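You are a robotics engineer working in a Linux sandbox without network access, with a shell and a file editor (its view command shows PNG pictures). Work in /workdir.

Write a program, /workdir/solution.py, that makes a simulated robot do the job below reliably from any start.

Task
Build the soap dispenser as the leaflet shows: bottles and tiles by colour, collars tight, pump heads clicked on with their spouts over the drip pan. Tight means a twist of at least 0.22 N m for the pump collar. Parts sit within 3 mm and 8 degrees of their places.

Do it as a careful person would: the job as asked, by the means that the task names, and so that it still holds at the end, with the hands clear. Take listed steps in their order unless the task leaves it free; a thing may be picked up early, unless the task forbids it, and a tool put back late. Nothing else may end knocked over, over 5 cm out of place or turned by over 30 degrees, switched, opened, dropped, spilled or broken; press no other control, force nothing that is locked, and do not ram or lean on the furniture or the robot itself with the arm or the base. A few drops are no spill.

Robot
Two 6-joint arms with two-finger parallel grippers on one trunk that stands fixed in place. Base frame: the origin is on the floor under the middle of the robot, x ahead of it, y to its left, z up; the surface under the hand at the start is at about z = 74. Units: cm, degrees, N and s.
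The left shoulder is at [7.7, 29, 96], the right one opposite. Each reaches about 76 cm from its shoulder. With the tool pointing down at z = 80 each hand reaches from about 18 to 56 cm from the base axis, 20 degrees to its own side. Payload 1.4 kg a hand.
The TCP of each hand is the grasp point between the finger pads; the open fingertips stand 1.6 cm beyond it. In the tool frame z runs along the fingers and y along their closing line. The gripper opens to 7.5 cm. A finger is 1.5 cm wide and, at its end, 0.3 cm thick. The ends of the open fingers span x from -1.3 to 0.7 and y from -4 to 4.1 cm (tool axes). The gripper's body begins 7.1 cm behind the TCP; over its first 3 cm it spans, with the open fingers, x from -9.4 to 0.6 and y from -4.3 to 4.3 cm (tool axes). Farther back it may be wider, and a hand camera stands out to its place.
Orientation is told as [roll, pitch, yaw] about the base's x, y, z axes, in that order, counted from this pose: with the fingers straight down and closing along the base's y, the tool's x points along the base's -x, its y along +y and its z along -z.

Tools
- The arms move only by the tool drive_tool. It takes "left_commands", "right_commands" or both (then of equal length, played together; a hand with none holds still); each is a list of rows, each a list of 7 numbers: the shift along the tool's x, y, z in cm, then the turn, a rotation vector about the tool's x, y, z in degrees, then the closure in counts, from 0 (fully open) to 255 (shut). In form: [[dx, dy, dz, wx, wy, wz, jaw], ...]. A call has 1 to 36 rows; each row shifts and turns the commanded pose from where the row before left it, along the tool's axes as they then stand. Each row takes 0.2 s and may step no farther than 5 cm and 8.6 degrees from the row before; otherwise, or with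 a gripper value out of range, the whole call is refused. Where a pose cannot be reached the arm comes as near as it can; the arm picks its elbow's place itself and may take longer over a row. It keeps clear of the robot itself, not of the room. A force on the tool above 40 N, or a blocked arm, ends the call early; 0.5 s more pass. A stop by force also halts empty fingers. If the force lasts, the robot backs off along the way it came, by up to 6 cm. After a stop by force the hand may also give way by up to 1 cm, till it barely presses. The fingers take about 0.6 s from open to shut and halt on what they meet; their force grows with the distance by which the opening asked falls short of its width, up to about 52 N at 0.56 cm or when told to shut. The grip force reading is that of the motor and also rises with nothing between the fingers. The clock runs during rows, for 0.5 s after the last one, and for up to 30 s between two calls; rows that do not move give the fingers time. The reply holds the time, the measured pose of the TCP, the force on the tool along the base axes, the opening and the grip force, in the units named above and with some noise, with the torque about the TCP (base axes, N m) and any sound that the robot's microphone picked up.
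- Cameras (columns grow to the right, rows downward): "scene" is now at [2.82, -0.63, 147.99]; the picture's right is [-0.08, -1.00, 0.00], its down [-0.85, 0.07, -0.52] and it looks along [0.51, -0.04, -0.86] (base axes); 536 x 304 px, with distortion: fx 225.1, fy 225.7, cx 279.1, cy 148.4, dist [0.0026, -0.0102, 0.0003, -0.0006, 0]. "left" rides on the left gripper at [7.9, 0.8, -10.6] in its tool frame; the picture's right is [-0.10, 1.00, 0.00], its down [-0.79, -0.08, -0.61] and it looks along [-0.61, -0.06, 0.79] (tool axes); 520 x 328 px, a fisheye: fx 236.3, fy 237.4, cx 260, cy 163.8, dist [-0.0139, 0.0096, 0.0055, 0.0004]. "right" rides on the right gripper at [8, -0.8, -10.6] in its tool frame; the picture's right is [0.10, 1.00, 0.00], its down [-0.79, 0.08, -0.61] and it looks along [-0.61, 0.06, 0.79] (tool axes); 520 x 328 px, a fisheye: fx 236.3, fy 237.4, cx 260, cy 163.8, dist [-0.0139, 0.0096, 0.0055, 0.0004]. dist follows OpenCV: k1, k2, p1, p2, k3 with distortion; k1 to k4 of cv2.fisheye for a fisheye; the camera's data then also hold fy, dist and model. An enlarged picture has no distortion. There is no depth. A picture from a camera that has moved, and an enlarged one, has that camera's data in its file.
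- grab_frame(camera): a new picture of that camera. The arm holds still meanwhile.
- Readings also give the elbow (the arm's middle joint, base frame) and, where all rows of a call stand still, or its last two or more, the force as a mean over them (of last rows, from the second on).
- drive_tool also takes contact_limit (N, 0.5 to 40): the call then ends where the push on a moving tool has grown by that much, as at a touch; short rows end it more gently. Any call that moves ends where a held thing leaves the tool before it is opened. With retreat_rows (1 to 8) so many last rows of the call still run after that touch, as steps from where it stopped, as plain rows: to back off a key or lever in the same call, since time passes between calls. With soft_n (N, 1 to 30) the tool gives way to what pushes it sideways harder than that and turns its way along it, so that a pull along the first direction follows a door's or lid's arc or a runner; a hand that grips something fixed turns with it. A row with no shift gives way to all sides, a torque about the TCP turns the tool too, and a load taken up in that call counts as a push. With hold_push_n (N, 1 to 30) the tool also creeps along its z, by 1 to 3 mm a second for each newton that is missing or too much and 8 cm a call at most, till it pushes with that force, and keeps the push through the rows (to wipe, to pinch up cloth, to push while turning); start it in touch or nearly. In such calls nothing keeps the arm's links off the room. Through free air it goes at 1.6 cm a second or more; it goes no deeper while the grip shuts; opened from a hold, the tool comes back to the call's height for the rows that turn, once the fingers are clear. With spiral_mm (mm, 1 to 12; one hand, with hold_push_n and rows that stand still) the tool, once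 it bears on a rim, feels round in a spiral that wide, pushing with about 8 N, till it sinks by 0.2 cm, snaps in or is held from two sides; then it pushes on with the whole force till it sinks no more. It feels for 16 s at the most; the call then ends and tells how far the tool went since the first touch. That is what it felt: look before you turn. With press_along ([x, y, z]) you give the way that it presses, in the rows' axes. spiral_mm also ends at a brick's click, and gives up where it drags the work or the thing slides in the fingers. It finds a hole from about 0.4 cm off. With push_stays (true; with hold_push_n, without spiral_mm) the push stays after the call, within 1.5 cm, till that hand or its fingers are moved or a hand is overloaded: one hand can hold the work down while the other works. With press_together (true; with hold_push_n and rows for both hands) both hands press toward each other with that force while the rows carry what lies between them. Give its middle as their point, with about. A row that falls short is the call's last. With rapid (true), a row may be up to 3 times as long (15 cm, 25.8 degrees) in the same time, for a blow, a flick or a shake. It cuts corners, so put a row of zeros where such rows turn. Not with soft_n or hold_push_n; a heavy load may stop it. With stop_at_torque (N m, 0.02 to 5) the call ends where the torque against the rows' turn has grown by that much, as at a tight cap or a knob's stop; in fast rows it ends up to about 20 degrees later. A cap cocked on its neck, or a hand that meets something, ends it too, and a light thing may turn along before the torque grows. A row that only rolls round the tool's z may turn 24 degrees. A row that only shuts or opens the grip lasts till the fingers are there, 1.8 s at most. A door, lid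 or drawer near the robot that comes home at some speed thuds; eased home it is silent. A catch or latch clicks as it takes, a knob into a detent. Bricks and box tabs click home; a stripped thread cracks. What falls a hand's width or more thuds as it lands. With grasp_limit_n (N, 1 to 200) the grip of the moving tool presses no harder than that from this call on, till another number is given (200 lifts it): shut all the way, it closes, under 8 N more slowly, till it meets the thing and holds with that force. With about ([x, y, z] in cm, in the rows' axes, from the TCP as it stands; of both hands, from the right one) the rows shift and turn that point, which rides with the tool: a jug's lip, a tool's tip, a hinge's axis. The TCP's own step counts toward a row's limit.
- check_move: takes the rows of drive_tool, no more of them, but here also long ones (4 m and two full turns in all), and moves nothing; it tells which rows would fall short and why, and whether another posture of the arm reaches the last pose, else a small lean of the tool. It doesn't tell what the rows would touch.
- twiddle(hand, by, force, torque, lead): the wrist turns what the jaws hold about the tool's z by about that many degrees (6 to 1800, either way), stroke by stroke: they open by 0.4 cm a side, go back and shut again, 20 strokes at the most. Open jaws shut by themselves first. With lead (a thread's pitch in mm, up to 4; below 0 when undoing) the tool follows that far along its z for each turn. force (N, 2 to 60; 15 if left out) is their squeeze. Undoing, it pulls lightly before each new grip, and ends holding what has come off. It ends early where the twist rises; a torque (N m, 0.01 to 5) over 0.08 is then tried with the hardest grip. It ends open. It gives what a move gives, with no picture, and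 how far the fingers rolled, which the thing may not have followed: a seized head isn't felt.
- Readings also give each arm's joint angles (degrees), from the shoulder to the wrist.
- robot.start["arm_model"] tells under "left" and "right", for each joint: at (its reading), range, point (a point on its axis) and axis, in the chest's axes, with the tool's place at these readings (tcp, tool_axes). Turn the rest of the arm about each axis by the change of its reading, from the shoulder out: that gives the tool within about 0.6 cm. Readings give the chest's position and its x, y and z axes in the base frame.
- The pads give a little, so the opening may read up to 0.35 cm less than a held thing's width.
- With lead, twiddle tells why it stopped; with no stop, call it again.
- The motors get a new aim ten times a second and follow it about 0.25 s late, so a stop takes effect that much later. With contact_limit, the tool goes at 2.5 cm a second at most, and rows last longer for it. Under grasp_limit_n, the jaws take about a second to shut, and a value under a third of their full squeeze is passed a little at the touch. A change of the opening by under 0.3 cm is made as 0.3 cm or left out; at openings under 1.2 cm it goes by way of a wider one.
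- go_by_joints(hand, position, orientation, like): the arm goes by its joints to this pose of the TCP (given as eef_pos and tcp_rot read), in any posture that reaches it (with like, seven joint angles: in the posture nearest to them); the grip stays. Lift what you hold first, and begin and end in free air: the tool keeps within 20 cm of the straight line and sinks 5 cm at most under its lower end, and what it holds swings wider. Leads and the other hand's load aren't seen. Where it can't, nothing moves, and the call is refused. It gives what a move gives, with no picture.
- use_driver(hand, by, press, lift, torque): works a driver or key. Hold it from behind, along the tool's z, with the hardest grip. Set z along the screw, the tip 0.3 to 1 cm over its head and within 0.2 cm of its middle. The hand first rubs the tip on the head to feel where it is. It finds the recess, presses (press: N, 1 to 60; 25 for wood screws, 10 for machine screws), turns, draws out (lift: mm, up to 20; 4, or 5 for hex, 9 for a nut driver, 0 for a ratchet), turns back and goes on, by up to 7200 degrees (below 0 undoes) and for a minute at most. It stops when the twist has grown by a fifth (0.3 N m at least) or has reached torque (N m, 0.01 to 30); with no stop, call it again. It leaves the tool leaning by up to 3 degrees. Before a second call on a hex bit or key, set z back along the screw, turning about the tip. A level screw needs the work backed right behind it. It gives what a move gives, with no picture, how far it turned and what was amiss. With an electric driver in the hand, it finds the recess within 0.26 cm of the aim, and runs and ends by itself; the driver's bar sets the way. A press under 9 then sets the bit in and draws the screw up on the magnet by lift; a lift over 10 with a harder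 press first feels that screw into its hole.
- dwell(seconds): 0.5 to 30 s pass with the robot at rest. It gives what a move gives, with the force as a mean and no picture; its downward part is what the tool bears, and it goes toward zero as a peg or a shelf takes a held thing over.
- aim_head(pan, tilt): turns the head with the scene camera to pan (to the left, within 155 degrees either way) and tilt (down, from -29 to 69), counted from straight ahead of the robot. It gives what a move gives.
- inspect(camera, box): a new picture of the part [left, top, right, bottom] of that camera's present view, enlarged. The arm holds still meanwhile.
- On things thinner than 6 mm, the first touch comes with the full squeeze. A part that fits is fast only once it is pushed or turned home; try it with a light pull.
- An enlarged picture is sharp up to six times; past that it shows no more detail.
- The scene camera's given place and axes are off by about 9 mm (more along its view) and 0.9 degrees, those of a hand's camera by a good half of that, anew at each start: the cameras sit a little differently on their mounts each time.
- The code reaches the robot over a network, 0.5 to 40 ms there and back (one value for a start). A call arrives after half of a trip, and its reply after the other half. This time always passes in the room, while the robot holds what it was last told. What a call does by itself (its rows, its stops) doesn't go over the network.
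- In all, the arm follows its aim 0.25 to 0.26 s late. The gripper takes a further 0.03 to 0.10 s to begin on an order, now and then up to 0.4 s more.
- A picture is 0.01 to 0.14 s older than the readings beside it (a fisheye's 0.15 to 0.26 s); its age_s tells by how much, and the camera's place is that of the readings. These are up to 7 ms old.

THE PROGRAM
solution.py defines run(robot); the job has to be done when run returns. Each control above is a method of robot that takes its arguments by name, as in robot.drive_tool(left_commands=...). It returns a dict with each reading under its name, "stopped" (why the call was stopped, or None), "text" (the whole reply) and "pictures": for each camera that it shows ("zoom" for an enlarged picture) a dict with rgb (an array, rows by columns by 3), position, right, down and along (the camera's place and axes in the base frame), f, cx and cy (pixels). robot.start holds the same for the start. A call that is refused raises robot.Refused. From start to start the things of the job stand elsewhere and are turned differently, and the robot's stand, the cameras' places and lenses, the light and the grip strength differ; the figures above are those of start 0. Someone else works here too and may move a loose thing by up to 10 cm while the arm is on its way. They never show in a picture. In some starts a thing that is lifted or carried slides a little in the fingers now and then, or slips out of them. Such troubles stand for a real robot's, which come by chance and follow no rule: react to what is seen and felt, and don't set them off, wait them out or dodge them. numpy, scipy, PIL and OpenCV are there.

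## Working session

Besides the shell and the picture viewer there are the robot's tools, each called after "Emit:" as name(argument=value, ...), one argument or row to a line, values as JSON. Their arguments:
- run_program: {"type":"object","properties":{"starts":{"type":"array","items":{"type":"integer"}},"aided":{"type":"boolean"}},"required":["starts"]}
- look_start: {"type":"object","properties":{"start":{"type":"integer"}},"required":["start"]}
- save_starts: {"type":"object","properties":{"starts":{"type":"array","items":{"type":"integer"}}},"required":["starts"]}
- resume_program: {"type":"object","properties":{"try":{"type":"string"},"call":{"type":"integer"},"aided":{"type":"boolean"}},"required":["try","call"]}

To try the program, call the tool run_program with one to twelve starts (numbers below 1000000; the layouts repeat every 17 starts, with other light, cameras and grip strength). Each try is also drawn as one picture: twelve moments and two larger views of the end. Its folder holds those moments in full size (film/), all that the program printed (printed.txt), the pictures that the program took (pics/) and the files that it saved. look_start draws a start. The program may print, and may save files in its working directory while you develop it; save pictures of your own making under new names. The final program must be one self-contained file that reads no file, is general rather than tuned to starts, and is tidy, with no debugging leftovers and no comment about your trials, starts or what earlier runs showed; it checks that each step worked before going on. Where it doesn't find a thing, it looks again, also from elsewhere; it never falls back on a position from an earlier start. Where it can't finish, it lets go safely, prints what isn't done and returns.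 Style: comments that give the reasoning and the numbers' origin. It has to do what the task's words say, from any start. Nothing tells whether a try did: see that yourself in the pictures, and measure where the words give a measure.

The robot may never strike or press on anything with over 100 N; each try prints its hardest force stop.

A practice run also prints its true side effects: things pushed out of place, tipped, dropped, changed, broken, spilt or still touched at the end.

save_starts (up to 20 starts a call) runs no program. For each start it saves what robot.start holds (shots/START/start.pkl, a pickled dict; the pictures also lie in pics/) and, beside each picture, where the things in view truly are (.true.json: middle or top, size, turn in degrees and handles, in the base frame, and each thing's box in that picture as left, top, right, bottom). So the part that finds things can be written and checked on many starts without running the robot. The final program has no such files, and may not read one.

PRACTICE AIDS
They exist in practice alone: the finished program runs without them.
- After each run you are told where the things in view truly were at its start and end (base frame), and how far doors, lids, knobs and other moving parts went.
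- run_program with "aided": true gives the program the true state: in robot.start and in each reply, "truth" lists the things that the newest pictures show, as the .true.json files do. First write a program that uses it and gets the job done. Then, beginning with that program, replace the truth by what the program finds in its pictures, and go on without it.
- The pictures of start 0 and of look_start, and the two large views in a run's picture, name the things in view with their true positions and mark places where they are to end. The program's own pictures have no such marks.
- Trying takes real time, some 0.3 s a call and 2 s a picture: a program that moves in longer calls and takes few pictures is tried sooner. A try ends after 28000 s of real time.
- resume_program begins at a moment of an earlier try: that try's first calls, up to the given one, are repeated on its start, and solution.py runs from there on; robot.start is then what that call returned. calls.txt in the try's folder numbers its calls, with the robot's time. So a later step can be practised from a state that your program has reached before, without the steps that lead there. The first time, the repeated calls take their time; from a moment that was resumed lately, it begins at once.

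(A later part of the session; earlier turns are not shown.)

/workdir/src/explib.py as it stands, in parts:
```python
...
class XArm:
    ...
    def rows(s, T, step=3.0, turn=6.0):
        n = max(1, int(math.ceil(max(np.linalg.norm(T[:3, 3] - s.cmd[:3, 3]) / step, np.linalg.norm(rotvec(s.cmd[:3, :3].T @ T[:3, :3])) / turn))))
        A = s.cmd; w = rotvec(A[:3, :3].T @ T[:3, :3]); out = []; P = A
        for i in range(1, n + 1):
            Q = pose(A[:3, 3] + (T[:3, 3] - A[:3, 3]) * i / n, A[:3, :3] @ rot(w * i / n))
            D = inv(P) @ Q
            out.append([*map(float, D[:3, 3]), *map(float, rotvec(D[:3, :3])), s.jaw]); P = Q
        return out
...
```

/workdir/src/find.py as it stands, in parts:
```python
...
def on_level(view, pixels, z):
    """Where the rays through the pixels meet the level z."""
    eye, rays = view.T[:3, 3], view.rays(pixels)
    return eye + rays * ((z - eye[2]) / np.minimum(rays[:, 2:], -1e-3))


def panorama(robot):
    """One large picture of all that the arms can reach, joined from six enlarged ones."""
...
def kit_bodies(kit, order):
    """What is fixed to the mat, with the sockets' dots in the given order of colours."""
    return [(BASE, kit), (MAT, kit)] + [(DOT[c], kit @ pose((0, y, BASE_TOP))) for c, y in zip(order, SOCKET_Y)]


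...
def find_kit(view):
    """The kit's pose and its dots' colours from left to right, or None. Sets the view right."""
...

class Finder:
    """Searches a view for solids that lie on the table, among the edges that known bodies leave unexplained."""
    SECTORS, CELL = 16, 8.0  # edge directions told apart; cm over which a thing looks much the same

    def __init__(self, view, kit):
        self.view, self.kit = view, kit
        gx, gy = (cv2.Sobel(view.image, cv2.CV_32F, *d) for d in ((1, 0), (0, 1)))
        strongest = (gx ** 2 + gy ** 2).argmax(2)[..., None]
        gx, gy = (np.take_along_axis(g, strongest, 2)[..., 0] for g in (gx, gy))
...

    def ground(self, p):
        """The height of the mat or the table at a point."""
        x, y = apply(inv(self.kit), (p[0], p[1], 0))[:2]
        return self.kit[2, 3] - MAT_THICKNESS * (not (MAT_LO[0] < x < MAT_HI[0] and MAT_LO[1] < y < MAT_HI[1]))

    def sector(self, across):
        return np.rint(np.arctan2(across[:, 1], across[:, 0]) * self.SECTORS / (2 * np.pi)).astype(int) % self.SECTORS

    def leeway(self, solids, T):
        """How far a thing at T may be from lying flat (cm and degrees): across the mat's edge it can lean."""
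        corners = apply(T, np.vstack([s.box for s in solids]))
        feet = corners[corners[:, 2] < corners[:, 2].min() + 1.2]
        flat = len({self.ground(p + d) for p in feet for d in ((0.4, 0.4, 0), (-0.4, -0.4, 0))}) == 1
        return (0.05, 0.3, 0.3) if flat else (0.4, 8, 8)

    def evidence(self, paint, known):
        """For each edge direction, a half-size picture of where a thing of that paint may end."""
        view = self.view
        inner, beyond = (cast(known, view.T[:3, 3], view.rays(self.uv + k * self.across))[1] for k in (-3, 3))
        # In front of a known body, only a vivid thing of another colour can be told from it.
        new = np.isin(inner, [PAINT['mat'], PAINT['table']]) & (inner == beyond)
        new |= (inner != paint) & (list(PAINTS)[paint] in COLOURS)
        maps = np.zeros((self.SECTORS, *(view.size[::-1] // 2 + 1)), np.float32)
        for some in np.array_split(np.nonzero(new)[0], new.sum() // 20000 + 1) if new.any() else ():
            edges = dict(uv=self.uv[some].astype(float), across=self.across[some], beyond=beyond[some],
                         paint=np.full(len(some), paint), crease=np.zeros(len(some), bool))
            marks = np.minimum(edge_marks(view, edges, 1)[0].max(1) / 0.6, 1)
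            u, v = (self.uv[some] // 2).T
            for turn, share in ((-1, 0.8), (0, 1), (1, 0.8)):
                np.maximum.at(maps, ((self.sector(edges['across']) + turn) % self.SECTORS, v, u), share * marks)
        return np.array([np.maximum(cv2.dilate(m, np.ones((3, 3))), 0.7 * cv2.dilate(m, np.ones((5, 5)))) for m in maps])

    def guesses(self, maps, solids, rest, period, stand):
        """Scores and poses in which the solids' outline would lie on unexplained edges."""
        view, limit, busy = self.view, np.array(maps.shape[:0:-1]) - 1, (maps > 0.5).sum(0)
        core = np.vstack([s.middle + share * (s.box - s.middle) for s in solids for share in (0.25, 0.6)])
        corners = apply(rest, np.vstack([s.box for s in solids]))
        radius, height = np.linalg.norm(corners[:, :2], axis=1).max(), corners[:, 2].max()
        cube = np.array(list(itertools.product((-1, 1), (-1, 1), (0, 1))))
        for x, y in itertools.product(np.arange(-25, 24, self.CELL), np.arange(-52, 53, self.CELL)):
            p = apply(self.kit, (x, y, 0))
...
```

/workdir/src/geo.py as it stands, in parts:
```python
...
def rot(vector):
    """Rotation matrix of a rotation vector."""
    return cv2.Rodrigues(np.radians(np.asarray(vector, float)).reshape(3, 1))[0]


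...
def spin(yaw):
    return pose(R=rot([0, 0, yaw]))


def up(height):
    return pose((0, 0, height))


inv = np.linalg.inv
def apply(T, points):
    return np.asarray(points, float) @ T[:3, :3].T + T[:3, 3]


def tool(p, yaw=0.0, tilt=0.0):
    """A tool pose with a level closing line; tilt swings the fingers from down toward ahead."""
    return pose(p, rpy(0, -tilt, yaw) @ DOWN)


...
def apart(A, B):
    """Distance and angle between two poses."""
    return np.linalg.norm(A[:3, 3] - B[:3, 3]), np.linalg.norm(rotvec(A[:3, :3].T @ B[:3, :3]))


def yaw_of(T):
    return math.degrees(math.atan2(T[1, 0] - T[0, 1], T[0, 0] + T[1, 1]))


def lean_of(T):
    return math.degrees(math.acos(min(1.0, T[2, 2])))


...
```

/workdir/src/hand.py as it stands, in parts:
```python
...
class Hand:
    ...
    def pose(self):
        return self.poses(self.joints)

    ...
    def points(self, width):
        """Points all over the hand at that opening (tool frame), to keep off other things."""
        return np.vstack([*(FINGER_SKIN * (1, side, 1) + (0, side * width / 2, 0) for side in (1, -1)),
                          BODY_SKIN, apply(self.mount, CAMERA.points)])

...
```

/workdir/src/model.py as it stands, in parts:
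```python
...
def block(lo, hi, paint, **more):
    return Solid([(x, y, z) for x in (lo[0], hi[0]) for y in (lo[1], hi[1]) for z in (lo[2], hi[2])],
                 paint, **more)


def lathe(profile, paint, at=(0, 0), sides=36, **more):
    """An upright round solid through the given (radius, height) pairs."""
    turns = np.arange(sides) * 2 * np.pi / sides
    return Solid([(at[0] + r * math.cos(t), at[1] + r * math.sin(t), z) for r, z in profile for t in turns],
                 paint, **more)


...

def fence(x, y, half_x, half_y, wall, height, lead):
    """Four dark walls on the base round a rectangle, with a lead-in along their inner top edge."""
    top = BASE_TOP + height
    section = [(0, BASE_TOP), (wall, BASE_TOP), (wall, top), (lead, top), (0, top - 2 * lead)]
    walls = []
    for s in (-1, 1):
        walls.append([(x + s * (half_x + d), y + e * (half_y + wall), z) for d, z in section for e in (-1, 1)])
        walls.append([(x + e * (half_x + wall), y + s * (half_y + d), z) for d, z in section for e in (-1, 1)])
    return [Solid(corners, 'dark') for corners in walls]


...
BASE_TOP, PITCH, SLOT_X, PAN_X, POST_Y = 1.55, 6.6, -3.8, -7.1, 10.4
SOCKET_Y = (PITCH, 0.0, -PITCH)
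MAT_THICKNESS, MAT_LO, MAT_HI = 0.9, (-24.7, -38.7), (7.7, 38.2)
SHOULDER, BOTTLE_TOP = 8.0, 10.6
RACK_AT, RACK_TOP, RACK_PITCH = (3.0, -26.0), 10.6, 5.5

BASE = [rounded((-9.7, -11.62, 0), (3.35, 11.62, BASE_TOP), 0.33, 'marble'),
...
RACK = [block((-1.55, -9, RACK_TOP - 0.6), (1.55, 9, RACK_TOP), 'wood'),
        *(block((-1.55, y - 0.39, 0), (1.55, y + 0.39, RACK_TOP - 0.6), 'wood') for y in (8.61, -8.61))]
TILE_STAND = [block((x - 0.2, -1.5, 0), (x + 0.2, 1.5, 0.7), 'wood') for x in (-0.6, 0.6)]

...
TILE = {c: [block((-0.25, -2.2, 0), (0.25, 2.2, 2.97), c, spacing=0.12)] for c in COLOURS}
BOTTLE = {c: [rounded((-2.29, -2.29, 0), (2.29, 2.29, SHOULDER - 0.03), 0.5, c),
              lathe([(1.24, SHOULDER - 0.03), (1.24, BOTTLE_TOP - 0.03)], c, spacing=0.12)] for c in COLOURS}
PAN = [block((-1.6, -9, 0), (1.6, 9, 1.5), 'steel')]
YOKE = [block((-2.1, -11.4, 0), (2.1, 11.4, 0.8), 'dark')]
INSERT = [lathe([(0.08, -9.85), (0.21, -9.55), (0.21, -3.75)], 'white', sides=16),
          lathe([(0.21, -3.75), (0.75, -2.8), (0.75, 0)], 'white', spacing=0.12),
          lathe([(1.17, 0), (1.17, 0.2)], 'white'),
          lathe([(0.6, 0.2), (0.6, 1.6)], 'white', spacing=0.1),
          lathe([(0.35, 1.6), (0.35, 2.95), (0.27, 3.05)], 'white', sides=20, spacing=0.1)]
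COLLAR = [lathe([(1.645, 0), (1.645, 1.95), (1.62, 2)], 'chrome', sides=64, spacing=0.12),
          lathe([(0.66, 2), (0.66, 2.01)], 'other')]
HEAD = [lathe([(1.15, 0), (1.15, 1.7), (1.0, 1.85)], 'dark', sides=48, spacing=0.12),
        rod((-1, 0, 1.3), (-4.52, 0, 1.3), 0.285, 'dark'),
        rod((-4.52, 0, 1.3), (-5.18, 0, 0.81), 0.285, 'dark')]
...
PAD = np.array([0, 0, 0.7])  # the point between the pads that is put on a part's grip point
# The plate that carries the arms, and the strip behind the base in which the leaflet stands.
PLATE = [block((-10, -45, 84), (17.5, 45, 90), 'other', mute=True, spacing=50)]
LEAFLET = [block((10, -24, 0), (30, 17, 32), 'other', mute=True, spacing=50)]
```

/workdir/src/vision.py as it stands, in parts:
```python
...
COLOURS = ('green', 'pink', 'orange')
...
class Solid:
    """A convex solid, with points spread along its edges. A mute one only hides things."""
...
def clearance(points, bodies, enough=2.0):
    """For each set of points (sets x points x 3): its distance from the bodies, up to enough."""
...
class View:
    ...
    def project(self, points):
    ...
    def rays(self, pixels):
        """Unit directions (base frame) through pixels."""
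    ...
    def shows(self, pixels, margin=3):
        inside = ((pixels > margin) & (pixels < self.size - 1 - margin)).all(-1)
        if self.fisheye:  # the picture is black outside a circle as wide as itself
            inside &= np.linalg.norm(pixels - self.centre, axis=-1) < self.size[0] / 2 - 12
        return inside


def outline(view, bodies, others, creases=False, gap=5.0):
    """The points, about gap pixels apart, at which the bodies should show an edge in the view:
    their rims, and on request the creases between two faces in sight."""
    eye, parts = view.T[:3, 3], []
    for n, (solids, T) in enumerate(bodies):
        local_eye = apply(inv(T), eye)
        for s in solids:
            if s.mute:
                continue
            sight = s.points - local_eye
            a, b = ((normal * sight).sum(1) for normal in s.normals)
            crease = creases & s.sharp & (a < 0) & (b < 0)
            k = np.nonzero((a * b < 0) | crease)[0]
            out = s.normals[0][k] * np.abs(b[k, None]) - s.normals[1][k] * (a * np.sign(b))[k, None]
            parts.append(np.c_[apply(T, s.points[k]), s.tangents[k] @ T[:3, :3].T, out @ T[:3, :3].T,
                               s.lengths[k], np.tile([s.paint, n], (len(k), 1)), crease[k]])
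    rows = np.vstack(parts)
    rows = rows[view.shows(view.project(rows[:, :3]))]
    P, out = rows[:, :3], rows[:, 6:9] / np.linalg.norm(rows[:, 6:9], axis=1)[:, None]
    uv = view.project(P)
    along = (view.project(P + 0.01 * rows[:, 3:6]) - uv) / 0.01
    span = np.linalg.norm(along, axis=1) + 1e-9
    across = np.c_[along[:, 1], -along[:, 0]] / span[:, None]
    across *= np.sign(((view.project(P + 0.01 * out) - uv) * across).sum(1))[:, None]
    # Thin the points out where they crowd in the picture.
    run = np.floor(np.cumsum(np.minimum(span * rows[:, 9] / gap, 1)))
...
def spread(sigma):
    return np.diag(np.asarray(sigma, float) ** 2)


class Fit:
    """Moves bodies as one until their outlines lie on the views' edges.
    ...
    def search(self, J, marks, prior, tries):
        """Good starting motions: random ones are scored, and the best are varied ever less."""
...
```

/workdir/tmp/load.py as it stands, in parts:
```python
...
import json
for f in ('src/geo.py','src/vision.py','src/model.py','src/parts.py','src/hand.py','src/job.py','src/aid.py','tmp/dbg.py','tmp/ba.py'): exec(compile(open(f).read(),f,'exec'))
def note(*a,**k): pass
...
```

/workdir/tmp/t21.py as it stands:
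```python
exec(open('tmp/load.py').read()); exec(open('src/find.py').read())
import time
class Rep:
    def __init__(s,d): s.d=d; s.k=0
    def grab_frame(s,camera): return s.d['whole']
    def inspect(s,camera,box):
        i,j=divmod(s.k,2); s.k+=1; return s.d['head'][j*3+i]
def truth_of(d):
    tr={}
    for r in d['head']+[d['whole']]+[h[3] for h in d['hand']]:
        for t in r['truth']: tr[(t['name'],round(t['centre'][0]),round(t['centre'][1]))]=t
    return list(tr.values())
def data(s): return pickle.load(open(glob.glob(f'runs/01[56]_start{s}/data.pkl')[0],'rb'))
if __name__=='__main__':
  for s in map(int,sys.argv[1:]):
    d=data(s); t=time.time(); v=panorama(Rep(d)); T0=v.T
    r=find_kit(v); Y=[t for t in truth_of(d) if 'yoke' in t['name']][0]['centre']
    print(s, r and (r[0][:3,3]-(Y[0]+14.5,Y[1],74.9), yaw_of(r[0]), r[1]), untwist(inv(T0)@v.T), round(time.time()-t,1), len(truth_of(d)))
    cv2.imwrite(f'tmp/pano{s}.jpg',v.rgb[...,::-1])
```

View /workdir/tmp/a.png

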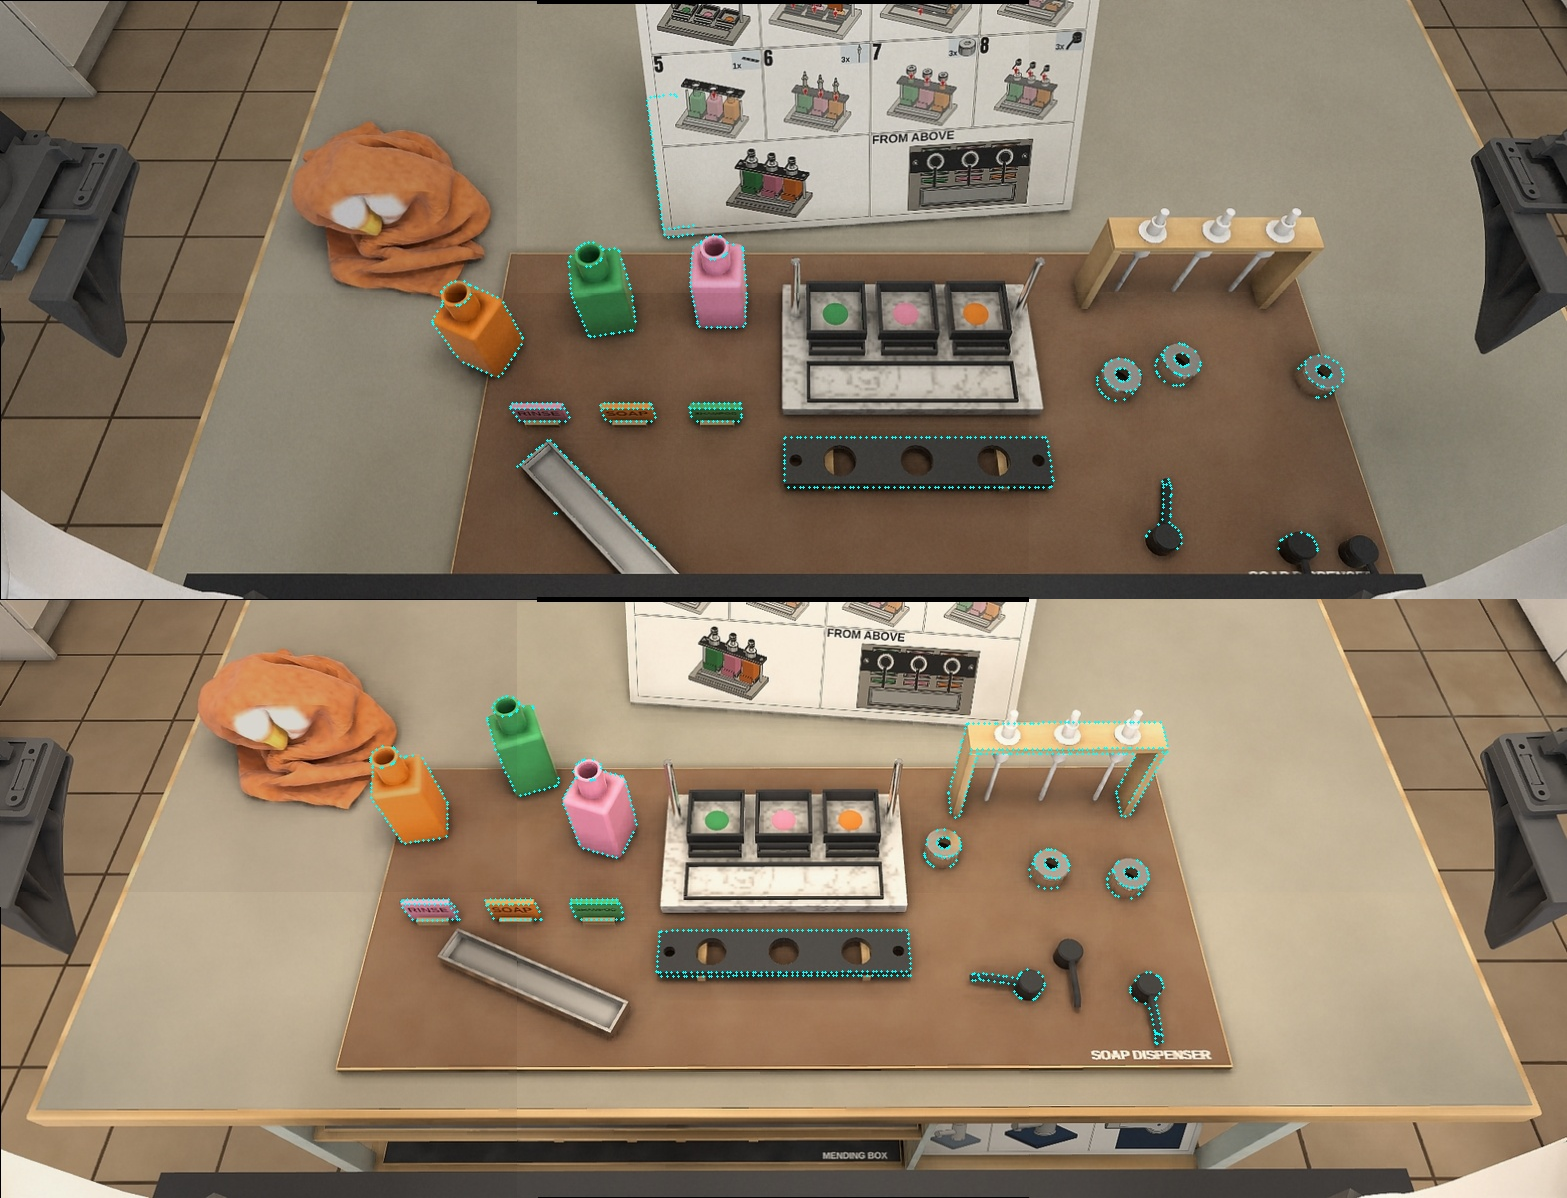

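```bash
cd /workdir && cat > tmp/t23.py <<'E'
__name__='x'; exec(open('tmp/t21.py').read())
for s,pts in ((11,[(665,237),(1071,210),(636,0),(1099,0)]),(13,[(657,126),(1017,78),(636,3),(1026,3)]),(6,[(692,162),(1083,166),(684,4),(1107,4)])):
    d=data(s); v=panorama(Rep(d)); kit,order=find_kit(v)
    P=on_level(v,pts[:2],74.0); e=(P[0]-P[1]); w=np.linalg.norm(e); e/=w; eye=v.T[:3,3]
    out=[]
    for k in (0,1):
        r=v.rays(pts[2+k])[0]; Q=eye+r*((P[k]-eye)@e)/(r@e); out.append((Q-P[k], math.degrees(math.atan2(np.hypot(*(Q-P[k])[:2]),(Q-P[k])[2]))))
    print(s,apply(inv(kit),P),w,out)
E
python3 tmp/t23.py; grep -n "drip pan\|fit yoke" runs/011_start2/say.txt | cut -c1-170 | head -30
```

```text
11 [[ 10.38  23.64  -0.9 ]
 [ 13.74 -18.42  -0.9 ]] 42.19620062844911 [(array([11.88,  0.92, 19.94]), 30.85076185092778), (array([10.51,  0.81, 18.12]), 30.192689711344745)]
13 [[ 11.46  14.2   -0.9 ]
 [ 18.69 -27.29  -0.9 ]] 42.111880204059545 [(array([ 1.04,  0.19, 16.18]), 3.733487746199206), (array([3.05, 0.57, 8.24]), 20.624408248669052)]
6 [[ 12.19  10.17  -0.9 ]
 [ 11.3  -32.07  -0.9 ]] 42.24585414630288 [(array([ 7.9 , -0.1 , 14.45]), 28.668513821815395), (array([ 9.65, -0.12, 13.45]), 35.66301902965471)]
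209:138 CHECKPOINT 140 drip pan 
210:138 ===== drip pan left 0.0 2.51 
214:143 fit drip pan [ 0.04  0.13  0.02  0.    0.01 -0.06] [0.02 0.08 0.05 0.31 0.31 0.14] sup 1.0 score 0.94 207 [f088]
217:145 fit drip pan [-0.    0.03  0.01  0.01  0.01  0.04] [0.02 0.09 0.06 0.29 0.31 0.13] sup 1.0 score 0.96 218 [f090]
226:154 fit drip pan [-0.03  0.02 -0.02 -0.02 -0.15 -0.08] [0.06 0.01 0.04 0.39 0.34 0.11] sup 0.85 score 0.56 126 [f092]
227:154 fit drip pan [-0.17  0.01  0.04 -0.06  0.27 -0.06] [0.21 0.02 0.1  0.93 0.76 0.12] sup 0.83 score 0.56 120 [f093]
231:156 fit drip pan [-0.02  0.02 -0.01 -0.01 -0.11 -0.15] [0.06 0.02 0.05 0.39 0.48 0.14] sup 0.8 score 0.55 101 [f095]
232:156 fit drip pan [-0.14  0.01  0.06 -0.06  0.09 -0.17] [0.26 0.03 0.19 0.89 2.42 0.47] sup 0.83 score 0.59 105 [f096]
236:158 fit drip pan [-0.03  0.01 -0.02 -0.02  0.03 -0.15] [0.06 0.02 0.04 0.39 0.34 0.11] sup 0.7 score 0.52 80 [f098]
237:158 fit drip pan [-0.2   0.    0.1  -0.08  0.19 -0.22] [0.24 0.03 0.18 0.88 2.34 0.46] sup 0.73 score 0.56 74 [f099]
241:161 fit drip pan [-0.01  0.01 -0.02 -0.    0.2  -0.13] [0.06 0.01 0.04 0.4  0.35 0.12] sup 0.9 score 0.69 181 [f101]
242:161 fit drip pan [-0.17  0.01  0.03 -0.01  0.82 -0.12] [0.24 0.02 0.1  0.94 0.87 0.13] sup 0.9 score 0.72 181 [f102]
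246:163 fit drip pan [-0.01  0.01 -0.02 -0.01  0.19 -0.11] [0.06 0.01 0.04 0.39 0.31 0.12] sup 0.83 score 0.67 106 [f104]
247:163 fit drip pan [-0.19  0.01  0.05 -0.06  0.83 -0.11] [0.25 0.02 0.11 0.91 0.85 0.13] sup 0.77 score 0.66 105 [f105]
249:163 TRUTH [('steel drip pan', [40.5, -0.3, 78.0], 90.0, 1)] 
254:165 fit drip pan [ 0.03  0.   -0.03  0.01  1.27 -0.43] [0.06 0.01 0.04 0.4  0.37 0.11] sup 0.77 score 0.37 105 [f107]
255:165 fit drip pan [ 0.08  0.03 -0.07 -0.09  4.05 -0.14] [0.25 0.01 0.1  0.95 1.16 0.22] sup 0.81 score 0.54 120 [f108]
260:168 fit drip pan [-0.22  0.18  0.26  2.56 -0.07  1.57] [0.05 0.15 0.09 0.89 1.81 0.16] sup 0.85 score 0.46 137 [f110]
261:168 RESULT drip pan [ 0.22 -0.18  0.26 -2.56  0.07  1.57] 
262:168 TRUTH [('steel drip pan', [40.2, 0.0, 77.6], 92.0, 3)] 
409:271 fit yoke [-0.02  0.03 -0.02  0.05 -0.   -0.22] [0.02 0.03 0.04 0.22 0.3  0.13] sup 0.91 score 0.55 222 [f171]
412:273 fit yoke [-0.   -0.   -0.03 -0.03 -0.    0.02] [0.02 0.03 0.04 0.19 0.3  0.11] sup 0.73 score 0.5 215 [f173]
421:283 fit yoke [-0.14 -0.01  0.04 -0.   -0.02  0.03] [0.02 0.01 0.04 0.36 0.18 0.16] sup 0.96 score 0.71 227 [f175]
422:283 fit yoke [-0.16 -0.01  0.08  0.07 -0.15  0.  ] [0.02 0.02 0.04 0.72 0.2  0.27] sup 0.97 score 0.79 229 [f176]
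426:285 fit yoke [-0.14 -0.    0.05  0.   -0.03  0.05] [0.02 0.01 0.04 0.36 0.18 0.16] sup 0.93 score 0.71 218 [f178]
427:285 fit yoke [-0.16 -0.01  0.09  0.07 -0.15  0.02] [0.02 0.01 0.04 0.72 0.2  0.27] sup 0.95 score 0.78 223 [f179]
434:288 fit yoke [-0.13 -0.02  0.02  0.01  0.2   0.  ] [0.03 0.01 0.05 0.35 0.34 0.16] sup 0.9 score 0.67 156 [f181]
435:288 fit yoke [-0.18 -0.01  0.12  0.09 -0.31  0.04] [0.02 0.01 0.06 0.69 0.34 0.26] sup 0.97 score 0.74 178 [f182]
440:291 fit yoke [ 0.07 -0.02 -0.2  -0.1   0.19 -0.19] [0.02 0.04 0.08 0.51 1.4  0.12] sup 0.86 score 0.67 179 [f184]
```

```bash
cd /workdir && ls runs | tr '\n' ' '; python3 - <<'E'
import re,glob
for f in sorted(glob.glob('runs/01[0-4]*/say.txt')):
    L=[l for l in open(f)]
    for a,b in zip(L,L[1:]):
        if ' fit ' in a and ' fit ' in b:
            g=lambda l:re.search(r'fit (.*?) (\[.*?\]) .*sup (\S+) score (\S+) (\d+) (\S*)',l).groups()
            A,B=g(a),g(b)
            if float(B[3])-float(A[3])>0.06: print(f[5:16],A[0],A[2],A[3],'|',B[2],B[3],B[1],B[5])
E
```

```text
002_start0 003_start10 004_start10 005_start5 005_start6 005_start9 006_start6 007_start6 008_start2 008_start6 009_start2 010_start2 011_start0 011_start2 012_start2 013_start2 014_start2 015_start0 015_start1 015_start2 015_start3 015_start4 015_start5 015_start6 015_start7 015_start8 016_start10 016_start11 016_start12 016_start13 016_start14 011_start0/ green tile 0.97 0.47 | 0.95 0.59 [ 0.02 -0.   -0.1   0.05 -2.75  0.17] [f019]
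011_start0/ pink tile 0.63 0.41 | 0.91 0.77 [ 0.04 -0.    0.28  0.05 -2.93  0.2 ] [f037]
011_start0/ orange tile 0.91 0.4 | 0.89 0.52 [ 0.   -0.   -0.02  0.13 -3.16  0.02] [f067]
011_start0/ orange tile 0.89 0.56 | 0.99 0.63 [ 0.27 -0.   -0.01  0.1  -9.01  0.03] [f070]
011_start2/ green tile 0.66 0.37 | 0.83 0.51 [  0.43  -0.    -0.09  -0.   -11.94   0.07] [f017]
011_start2/ pink tile 0.93 0.68 | 0.88 0.75 [-0.01  0.01 -0.03  0.16 -1.88  0.13] [f041]
011_start2/ pink tile 0.96 0.7 | 0.93 0.78 [-0.02  0.   -0.02  0.14 -1.87  0.11] [f044]
011_start2/ pink tile 0.97 0.7 | 0.91 0.77 [-0.02  0.01 -0.02  0.16 -1.86  0.12] [f047]
011_start2/ pink tile 0.89 0.66 | 0.86 0.74 [-0.02  0.01 -0.02  0.19 -1.81  0.14] [f050]
011_start2/ pink tile 0.97 0.69 | 0.92 0.77 [-0.04  0.01  0.    0.24 -1.74  0.16] [f053]
011_start2/ orange tile 0.88 0.56 | 0.99 0.72 [ 0.08 -0.   -0.13  0.08 -2.64  0.24] [f069]
011_start2/ drip pan 0.77 0.37 | 0.81 0.54 [ 0.08  0.03 -0.07 -0.09  4.05 -0.14] [f108]
011_start2/ green bottle 0.69 0.41 | 0.74 0.51 [-0.19 -0.03  0.27 -0.09  0.99  0.64] [f119]
011_start2/ green bottle 0.72 0.41 | 0.71 0.52 [-0.2  -0.02  0.28 -0.02  1.05  0.63] [f122]
011_start2/ green bottle 0.74 0.43 | 0.72 0.51 [-0.2  -0.02  0.28 -0.03  1.01  0.59] [f125]
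011_start2/ green bottle 0.68 0.41 | 0.72 0.5 [-0.19 -0.02  0.27  0.02  1.    0.68] [f128]
011_start2/ pink bottle 0.8 0.46 | 0.81 0.55 [-0.16 -0.03  0.19  0.41  0.16 -0.16] [f143]
011_start2/ pink bottle 0.83 0.45 | 0.87 0.56 [-0.17 -0.03  0.2   0.38  0.23 -0.2 ] [f146]
011_start2/ yoke 0.96 0.71 | 0.97 0.79 [-0.16 -0.01  0.08  0.07 -0.15  0.  ] [f176]
011_start2/ yoke 0.93 0.71 | 0.95 0.78 [-0.16 -0.01  0.09  0.07 -0.15  0.02] [f179]
011_start2/ yoke 0.9 0.67 | 0.97 0.74 [-0.18 -0.01  0.12  0.09 -0.31  0.04] [f182]
011_start2/ pump insert 0.36 0.33 | 0.47 0.4 [ 0.18  0.03 -0.07  0.7  -3.27 -0.39] [f235]
```

```bash
cd /workdir && python3 - <<'E'
s=open('src/model.py').read()
s=s.replace('''RACK_AT, RACK_TOP, RACK_PITCH = (3.0, -26.0), 10.6, 5.5
''','''RACK_TOP, RACK_HOLES = 10.6, (5.5, 0.0, -5.5)
''')
s=s.replace('''def fence(''','''def hole(radius, z, y=0.0):
    """A hole in a level face. Only its rim counts, as anything may show through it."""
    return lathe([(radius, z - 0.01), (radius, z + 0.01)], 'other', (0, y))


def board(low, high, **more):
    """The leaflet between two heights. It is an A3 sheet that leans back by 30 degrees."""
    return Solid([(z * math.tan(math.radians(30)) + x, y, z) for z in (low, high) for x in (0, 0.3)
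                  for y in (21.1, -21.1)], 'white', spacing=0.6, **more)


def fence(''')
s=s.replace('''TILE_STAND = [''','''LEAFLET = [board(0, 12), board(12, 32, mute=True)]
TILE_STAND = [''')
s=s.replace('''PAN = [block((-1.6, -9, 0), (1.6, 9, 1.5), 'steel')]
YOKE = [block((-2.1, -11.4, 0), (2.1, 11.4, 0.8), 'dark')]
''','''# The pan's walls mirror the mat, so only its rim can be relied on.
PAN = [block((-1.6, -9, 1.47), (1.6, 9, 1.5), 'steel'), block((-1.59, -8.99, 0), (1.59, 8.99, 1.47), 'other', mute=True)]
YOKE = [block((-2.1, -11.4, 0), (2.1, 11.4, 0.8), 'dark'), *(hole(1.4, 0.8, y) for y in SOCKET_Y),
        *(hole(0.65, 0.8, y) for y in (POST_Y, -POST_Y))]
''')
s=s.replace('''          lathe([(0.66, 2), (0.66, 2.01)], 'other')]''','''          hole(0.66, 2), hole(1.3, 0)]''')
s=s.replace('''# The plate that carries the arms, and the strip behind the base in which the leaflet stands.
PLATE = [block((-10, -45, 84), (17.5, 45, 90), 'other', mute=True, spacing=50)]
LEAFLET = [block((10, -24, 0), (30, 17, 32), 'other', mute=True, spacing=50)]
''','''PLATE = [block((-10, -45, 84), (17.5, 45, 90), 'other', mute=True, spacing=50)]  # it carries the arms
''')
open('src/model.py','w').write(s)

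s=open('src/vision.py').read()
s=s.replace("def outline(view, bodies, others, creases=False, gap=5.0):","def outline(view, bodies, others, creases=False, gap=5.0, whole=False):")
s=s.replace('''    their rims, and on request the creases between two faces in sight."""''','''    their rims, and on request the creases between two faces and what lies off the picture."""''')
s=s.replace("rows = rows[view.shows(view.project(rows[:, :3]))]","rows = rows[view.shows(view.project(rows[:, :3])) | whole]")
open('src/vision.py','w').write(s)

s=open('src/find.py').read()
a=s.index("    def guesses(")
s=s[:a]+'''    def guesses(self, maps, solids, rest):
        """Scores and poses in which the solids' outline would lie on unexplained edges."""
        view, limit, busy = self.view, np.array(maps.shape[:0:-1]) - 1, (maps > 0.5).sum(0)
        shown = [s for s in solids if not s.mute]
        core = np.vstack([s.middle + share * (s.corners[::len(s.corners) // 8] - s.middle)
                          for s in shown if s.paint == shown[0].paint for share in (0.25, 0.6)])
        corners = apply(rest.pose, np.vstack([s.box for s in shown]))
        radius, height = np.linalg.norm(corners[:, :2], axis=1).max(), corners[:, 2].max()
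        cube = np.array(list(itertools.product((-1, 1), (-1, 1), (0, 1))))
        for x, y in itertools.product(np.arange(-25, 24, self.CELL), np.arange(-52, 53, self.CELL)):
            p = apply(self.kit, (x, y, 0))
            p[2] = ground(self.kit, p)
            if rest.leaning and len({ground(self.kit, p + 0.8 * self.CELL * d) for d in cube}) == 1:
                continue
            middle = p + (0, 0, height / 2)
            anchor = view.project(middle)
            span = (view.project(middle + cube * (0.55 * self.CELL, 0.55 * self.CELL, 0)) - anchor) // 2
            low, high = span.min(0).astype(int), span.max(0).astype(int)
            box = view.project(p + cube * (radius, radius, height)) // 2
            (left, top), (right, bottom) = np.clip([box.min(0) + low, box.max(0) + high], 0, limit).astype(int)
            if not view.shows(anchor, -20) or busy[top:bottom, left:right].sum() < 8 * np.ptp(box, axis=0).sum():
                continue
            shifts = np.mgrid[low[0]:high[0] + 2:2, low[1]:high[1] + 2:2].reshape(2, -1).T
            poses = [pose(p) @ spin(yaw) @ rest.pose for yaw in rest.yaws(min(15, 40 / radius))]  # 7 mm at the rim
            scores = np.zeros((len(poses), len(shifts)))
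            for score, T in zip(scores, poses):
                edges = outline(view, [(solids, T)], [(rest.stand, T)], gap=max(4, 1.2 * radius), whole=True)
                if len(edges['uv']) >= 10:
                    (u, v), (i, j) = (np.clip((pixels // 2).astype(int) + shifts[:, None], 0, limit).T
                                      for pixels in (edges['uv'], view.project(apply(T, core))))
                    score += (maps[self.sector(edges['across'])[:, None], v, u].mean(0)
                              * np.minimum(self.covered[j, i].mean(0) / 0.6, 1))
            places = on_level(view, anchor + 2 * shifts, middle[2])
            while scores.max() > 0.35:
                k, n = np.unravel_index(scores.argmax(), scores.shape)
                there = on_level(view, anchor + 2 * shifts[n], ground(self.kit, places[n]) + height / 2)[0]
                yield scores[k, n], pose(there - middle) @ poses[k]
                scores[:, np.linalg.norm(places - places[n], axis=1) < max(radius, 2.3)] = 0

    def find(self, solids, rests, known, most=1):
        """The poses of up to so many such things, each with the one of the rests that it lies in."""
        middles, maps = np.array([s.middle for s in solids]), self.evidence(solids[0].paint, known)
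        guesses = [(score, T, rest) for rest in rests for score, T in self.guesses(maps, solids, rest)
                   if clearance(apply(T, middles)[None], known)[0] > -0.1
                   and (not rest.leaning or leeway(self.kit, solids, T)[1] > 1)]
        fits = []
        for score, T, rest in sorted(guesses, key=lambda guess: -guess[0])[:3 + 4 * most]:
            if any(apart(T, U)[0] < 0.5 and rank > 1 for rank, U, _ in fits):
                continue
            loose = leeway(self.kit, solids, T)
            for spreads in ([0.6, 0.6, *loose, 12], [0.2, 0.2, *loose, 4]):
                fit = Fit([self.view], [(solids + rest.stand, T)], known, pose(apply(T, middles[0])), spread(spreads), small=True)
                T = fit.motion @ T
            note('guess', score, T[:3, 3], yaw_of(T), fit.delta, fit.support, fit.score, fit.count)  #DBG
            if fit.support > 0.5 and fit.support * score > 0.38 and fit.count >= 12:
                fits.append((fit.score + 0.6 * score, T, rest))
        found = []
        for _, T, rest in sorted(fits, key=lambda fit: -fit[0]):
            if len(found) < most and clearance(apply(T, middles)[None], [(solids, U) for U, _ in found])[0] > 0.2:
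                found.append((T, rest))
        return found
'''
a=s.index("    def ground(self"); b=s.index("    def sector(")
s=s[:a]+s[b:]
a=s.index("    def leeway(self"); b=s.index("    def evidence(")
s=s[:a]+s[b:]
s=s.replace('''class Finder:''','''def ground(kit, p):
    """The height of the mat or the table at a point."""
    x, y = (p[:2] - kit[:2, 3]) @ kit[:2, :2]
    return kit[2, 3] - MAT_THICKNESS * (not (MAT_LO[0] < x < MAT_HI[0] and MAT_LO[1] < y < MAT_HI[1]))


def leeway(kit, solids, T):
    """How far a thing at T may be from lying flat (cm and degrees): across the mat's edge it can lean."""
    corners = apply(T, np.vstack([s.box for s in solids]))
    feet = corners[corners[:, 2] < corners[:, 2].min() + 1.2]
    flat = len({ground(kit, p + d) for p in feet for d in ((0.4, 0.4, 0), (-0.4, -0.4, 0))}) == 1
    return (0.05, 0.3, 0.3) if flat else (0.4, 8, 8)


class Finder:''')
open('src/find.py','w').write(s)
E
cat > src/parts.py <<'E'


# ----------------------------------------------------------------------------
# The parts: how each may lie, how it is gripped and how it goes in
# ----------------------------------------------------------------------------

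class Rest:
    """A way to lie on level ground: turned by turn, with the point at that height over the ground.
    Within half of period either way it looks different from each side. stand is what holds it up."""

    def __init__(self, period, turn=(0, 0, 0), point=(0, 0, 0), height=0.0, stand=(), leaning=False):
        self.pose = up(height) @ pose(R=rot(turn)) @ pose(-np.array(point, float))
        self.period, self.stand, self.leaning = period, list(stand), leaning

    def yaws(self, step):
        return np.arange(0, max(self.period, 1), step) - self.period / 2


class Kind:
    """shapes: solids by colour. rests: how it lies as laid out; tumbles: how else, after a fall.
    grips: (point, tool's yaws, width, reluctance) in the part's frame. turns: the yaws in which it
    may be built in. entry: how far it goes down into its seat. squeeze: the grip in N."""
    TILTS = (-135, -120, -105, -90, -75, -60, -45, -30, -15, 0, 10, 20, 28, 35, 42, 48, 54, 60, 75, 90, 105, 120, 135)

    def __init__(self, name, shapes, rests, tumbles, grips, turns, entry, squeeze=30):
        self.name, self.shapes, self.rests, self.tumbles = name, shapes, rests, tumbles
        self.turns, self.entry, self.squeeze = turns, entry, squeeze
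        self.grasps, self.widths, self.reluctance = (np.array(column) for column in zip(*(
            (tool(point, yaw, tilt) @ pose(-PAD), width, cost)
            for point, yaws, width, cost in grips for yaw in yaws for tilt in self.TILTS)))


ROUND, SQUARE = tuple(range(0, 360, 15)), (0, 90, 180, 270)
# The fingertips end about 1 cm under a grip point, which sets the grip points' least heights. Long
# parts are best taken on the camera's side of their middle, so that it sees their near end.
TILES = Kind('tile', TILE, [Rest(180, stand=TILE_STAND)], [Rest(180), Rest(180, (0, 90, 0), (0, 0, 1.5), 0.25)],
             [((0, 0, 2.45), (0, 180), 4.4, 0), ((0, 0, 2.45), (90, 270), 0.5, 6),
              ((0.8, 0, 2.6), (0, 180), 4.4, 15), ((-0.8, 0, 2.6), (0, 180), 4.4, 15)], (0,), 0.8)
PANS = Kind('drip pan', {None: PAN}, [Rest(180)], [],
            [((0, -side * y, 1.6), (side * 90,), 3.2, cost) for y, cost in ((2.5, 0), (0, 2), (5, 2), (-3, 5))
             for side in (1, -1)], (0, 180), 0.4)
BOTTLES = Kind('bottle', BOTTLE, [Rest(90), Rest(360, (0, 90, 0), (0, 0, 5), 2.29),
                                  *(Rest(360, turn, leaning=True) for turn in ((15, 0, 0), (11, 11, 0)))], [],
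               [((0, 0, 9.5), ROUND, 2.5, 0), ((0, 0, 6.2), SQUARE, 4.6, 3)], SQUARE, 1.4)
YOKES = Kind('yoke', {None: YOKE}, [Rest(180, height=0.9)], [Rest(180)],
             [((0, -side * y, 1.15), (side * 90,), 4.2, cost) for y, cost in ((3.3, 0), (0, 1), (6.6, 2))
              for side in (1, -1)], (0, 180), BOTTLE_TOP - SHOULDER, squeeze=45)
INSERTS = Kind('pump insert', {None: INSERT}, [], [Rest(360, (0, 84.3, 0), (0, 0, -3.4), 0.83)],
               [((0, 0, 1.5), ROUND, 1.2, 0)], ROUND, 9.85)
COLLARS = Kind('collar', {None: COLLAR}, [Rest(0)], [Rest(360, (0, 90, 0), (0, 0, 1), 1.65), Rest(0, (0, 180, 0), height=2)],
               [((0, 0, 1.45), ROUND, 3.3, 0), ((0, 0, 0.9), ROUND, 3.3, 6)], ROUND, 3.8)
HEADS = Kind('pump head', {None: HEAD}, [Rest(360)],
             [Rest(360, (0, 180, 0), height=1.85), *(Rest(360, (side * 90, 0, 0), (0, 0, 0.9), 1.15) for side in (1, -1))],
             [((0, 0, z), (yaw, yaw + 180), 2.3, (yaw / 50) ** 2 + cost) for yaw in range(-60, 61, 15)
              for z, cost in ((1.35, 0), (0.8, 6))], (0,), 1.0, squeeze=45)


class Part:
    def __init__(self, kind, colour=None, T=None):
        self.kind, self.colour, self.solids = kind, colour, kind.shapes[colour]
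        self.name = f'{colour} {kind.name}' if colour else kind.name
        self.T = T  # None while it has not been found
        self.last = None  # the pose in which it was lost
        self.built = self.fallen = False
        corners = np.vstack([s.box for s in self.solids])
        self.middle = (corners.min(0) + corners.max(0)) / 2
        self.size = max(4.5, 1.1 * np.linalg.norm(corners - self.middle, axis=1).max())
        self.keyed = 0 if kind in (INSERTS, COLLARS, HEADS) else corners[:, 1].max()  # the lever of a wrong yaw
        self.points = np.vstack([s.points[::6] for s in self.solids])

    @property
    def body(self):
        return self.solids, self.T

    @property
    def draw(self):
        """How far it has to be lifted to come free."""
        return self.kind.entry + 0.5 if self.kind is INSERTS and lean_of(self.T) < 30 else 1.5
E
cat > tmp/t22.py <<'E'
__name__='x'; exec(open('tmp/t21.py').read())
LOG=[]
def note(*a,**k):
    if a[0]=='guess': LOG.append(a[1:])
I=np.eye(4)
for s in map(int,sys.argv[2:]):
    d=data(s); v=panorama(Rep(d)); kit,order=find_kit(v); tr=truth_of(d); Y=[t for t in tr if 'yoke' in t['name']][0]['centre']
    C=pose((Y[0]+14.5,Y[1],74.9))@inv(kit)
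    known=kit_bodies(kit,order)+[(PLATE,I)]; t0=time.time(); F=Finder(v,kit)
    jobs=[('leaflet',LEAFLET,[Rest(60)],1),('rack',RACK,[Rest(180)],1)]+[(c+' refill',BOTTLE[c],BOTTLES.rests,1) for c in COLOURS]+[('yoke',YOKE,YOKES.rests,1),('pan',PAN,PANS.rests,1)]+[(c+' name',TILE[c],TILES.rests,1) for c in COLOURS]+[('head',HEAD,HEADS.rests,3),('collar',COLLAR,COLLARS.rests,3)]
    im=v.rgb.copy()
    for name,solids,rests,n in jobs:
        LOG.clear(); t=time.time(); R=[T for T,_ in F.find(solids,rests,known,n)]; out=[]
        for T in R:
            p=apply(C@T,(0,0,5.3) if 'refill' in name else (-2.1,0,0) if name=='head' else (0,0,0)); c=[np.array(x['centre']) for x in tr if name in x['name']] or [np.array([Y[0]+17.5,Y[1]-26,0])]
            e=min((p-x for x in c),key=np.linalg.norm); out.append((e[:2].round(1).tolist(),round(lean_of(T))))
            for u in outline(v,[(solids,T)],known,True)['uv']: cv2.circle(im,tuple(np.rint(u).astype(int)),1,(0,255,255),-1)
        known+=[(solids,T) for T in R]
        bad=len(R)!=n or sum(np.abs(e).max()>0.75 for e,_ in out)>(name in('head','leaflet')) or sys.argv[1] in('all',name)
        if bad: print(name,'' if len(R)==n else 'MISSING',out,round(time.time()-t,1),' '.join(f'{g[0]:.2f}/{g[4]:.2f}/{g[5]:.2f}' for g in LOG[:5]))
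    print('=====',s,round(time.time()-t0))
    cv2.imwrite(f'tmp/pano{s}.jpg',im[...,::-1])
E
(python3 tmp/t22.py all 6 > tmp/o.txt; python3 tmp/t22.py leaflet 1 13 0 2 3 4 >> tmp/o.txt &  python3 tmp/t22.py leaflet 8 11 10 5 7 12 14 > tmp/o1.txt; wait); cat tmp/o.txt tmp/o1.txt | cut -c1-150
```

```text
leaflet  [([8.8, 15.3], 0)] 4.4 0.90/0.83/0.54 0.75/0.83/0.54 0.70/0.52/0.36 0.66/0.42/0.25 0.66/0.44/0.24
rack  [([-0.2, 0.0], 0)] 8.1 0.66/0.74/0.58 0.63/0.74/0.57 0.55/0.74/0.58 0.49/0.14/0.10 0.46/0.23/0.16
green refill  [([-0.1, -0.4], 3)] 4.0 0.99/0.94/0.78 0.89/0.96/0.72 0.82/0.96/0.81 0.77/0.97/0.79 0.76/0.97/0.79
pink refill  [([-0.1, -0.2], 2)] 7.1 0.96/0.93/0.72 0.93/0.78/0.53
orange refill  [([0.1, -0.4], 0)] 10.0 0.88/0.78/0.55 0.75/0.79/0.55 0.71/0.43/0.29 0.68/0.42/0.29 0.63/0.79/0.55
yoke MISSING [] 8.6 0.49/0.72/0.51 0.48/0.72/0.51
pan  [([0.2, -0.3], 0)] 4.3 0.94/0.95/0.80 0.60/0.62/0.51 0.56/0.56/0.50 0.53/0.55/0.50 0.44/0.47/0.40
green name  [([0.0, -0.1], 0)] 0.9 1.00/0.84/0.67 0.74/0.84/0.66 0.62/0.00/0.00 0.51/0.00/0.00 0.48/0.00/0.00
pink name  [([0.1, -0.4], 0)] 1.2 0.92/0.64/0.52 0.80/0.00/0.00 0.63/0.25/0.16 0.60/0.21/0.12 0.56/0.00/0.00
orange name  [([0.1, -0.2], 0)] 1.4 0.90/0.56/0.46 0.88/0.56/0.45 0.64/0.48/0.24 0.63/0.41/0.20 0.62/0.44/0.20
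head  [([1.5, -12.6], 2), ([-0.0, 0.3], 0), ([-0.1, 0.3], 1)] 5.4 0.99/0.97/0.77 0.98/1.00/0.80 0.88/0.90/0.70 0.85/1.00/0.87 0.67/0.33/0.22
collar  [([-0.1, 0.2], 0), ([-0.1, 0.1], 0), ([-0.1, 0.2], 0)] 1.1 1.00/0.83/0.42 0.99/0.92/0.50 0.97/0.69/0.41 0.85/0.69/0.41 0.77/0.69/0.22
===== 6 57
leaflet  [([9.4, 23.4], 0)] 4.9 0.94/0.94/0.64 0.76/0.94/0.64 0.68/0.56/0.39 0.67/0.59/0.42 0.63/0.46/0.34
yoke MISSING [] 10.0 0.50/0.72/0.50 0.49/0.72/0.50
===== 1 60
leaflet  [([12.1, 19.5], 0)] 4.2 0.91/1.00/0.98 0.77/1.00/0.98 0.61/0.52/0.47 0.57/0.56/0.55 0.49/0.44/0.37
===== 13 53
leaflet  [([12.6, 26.2], 0)] 4.3 0.93/0.96/0.67 0.66/0.17/0.18 0.66/0.05/0.26 0.65/0.51/0.38 0.63/0.58/0.51
yoke MISSING [] 8.6 0.50/0.73/0.53 0.49/0.73/0.53
===== 0 60
leaflet  [([12.4, 32.5], 0)] 4.4 1.00/1.00/0.66 0.64/1.00/0.66 0.57/0.52/0.37 0.56/0.43/0.33 0.48/0.46/0.34
===== 2 53
leaflet  [([9.6, 22.0], 0)] 4.4 0.96/0.92/0.87 0.76/0.92/0.87 0.64/0.53/0.51 0.62/0.47/0.40 0.61/0.44/0.41
===== 3 55
leaflet  [([11.1, 19.0], 0)] 4.2 0.99/0.99/0.79 0.62/0.54/0.46 0.59/0.56/0.43 0.58/0.30/0.41 0.53/0.30/0.41
===== 4 51
leaflet  [([12.6, 27.8], 0)] 4.5 1.00/1.00/0.82 0.68/1.00/0.83 0.61/0.54/0.50 0.58/0.54/0.47 0.51/0.32/0.23
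===== 8 62
leaflet  [([9.1, 28.7], 0)] 4.6 0.92/0.99/0.64 0.81/0.99/0.64 0.63/0.43/0.30 0.62/0.42/0.30 0.61/0.99/0.64
rack  [([-26.4, 49.7], 1)] 8.2 0.75/0.72/0.59 0.55/0.37/0.31 0.49/0.97/0.83 0.45/0.27/0.21
pan MISSING [] 4.5 0.40/0.58/0.40 0.38/0.57/0.39 0.35/0.57/0.40
head MISSING [([0.0, -0.0], 0)] 5.4 0.81/0.90/0.77 0.78/0.43/0.22 0.77/0.42/0.17 0.68/0.33/0.20 0.62/0.36/0.19
===== 11 59
leaflet  [([11.4, 20.8], 0)] 4.6 0.98/1.00/0.66 0.66/0.61/0.41 0.61/0.59/0.31 0.61/0.56/0.40 0.58/1.00/0.66
===== 10 53
leaflet  [([12.9, 22.1], 0)] 4.1 0.94/0.90/0.76 0.66/0.32/0.22 0.62/0.61/0.59 0.61/0.40/0.37 0.57/0.55/0.52
===== 5 60
leaflet  [([13.5, 23.9], 0)] 4.3 0.89/0.91/0.74 0.68/0.53/0.42 0.63/0.91/0.74 0.61/0.58/0.56 0.56/0.58/0.53
collar  [([-0.1, 0.1], 0), ([0.6, -0.8], 3), ([-0.1, 0.1], 0)] 1.1 0.99/0.97/0.56 0.99/0.89/0.51 0.96/0.93/0.50 0.96/1.00/0.53 0.79/0.62/0.33
===== 7 55
leaflet  [([9.4, 14.9], 0)] 4.7 0.93/0.99/0.67 0.81/0.99/0.67 0.72/0.99/0.68 0.70/0.23/0.14 0.61/0.47/0.35
head MISSING [([0.0, -0.0], 0), ([0.0, -0.1], 0)] 4.6 0.90/0.90/0.64 0.88/0.87/0.71 0.67/0.87/0.71 0.63/0.90/0.64 0.61/0.40/0.22
===== 12 53
leaflet  [([12.6, 27.1], 0)] 4.2 0.96/1.00/0.50 0.88/1.00/0.54 0.70/0.60/0.41 0.61/0.54/0.43 0.55/0.43/0.38
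yoke MISSING [] 8.8 0.49/0.68/0.49 0.48/0.68/0.49
===== 14 60
```

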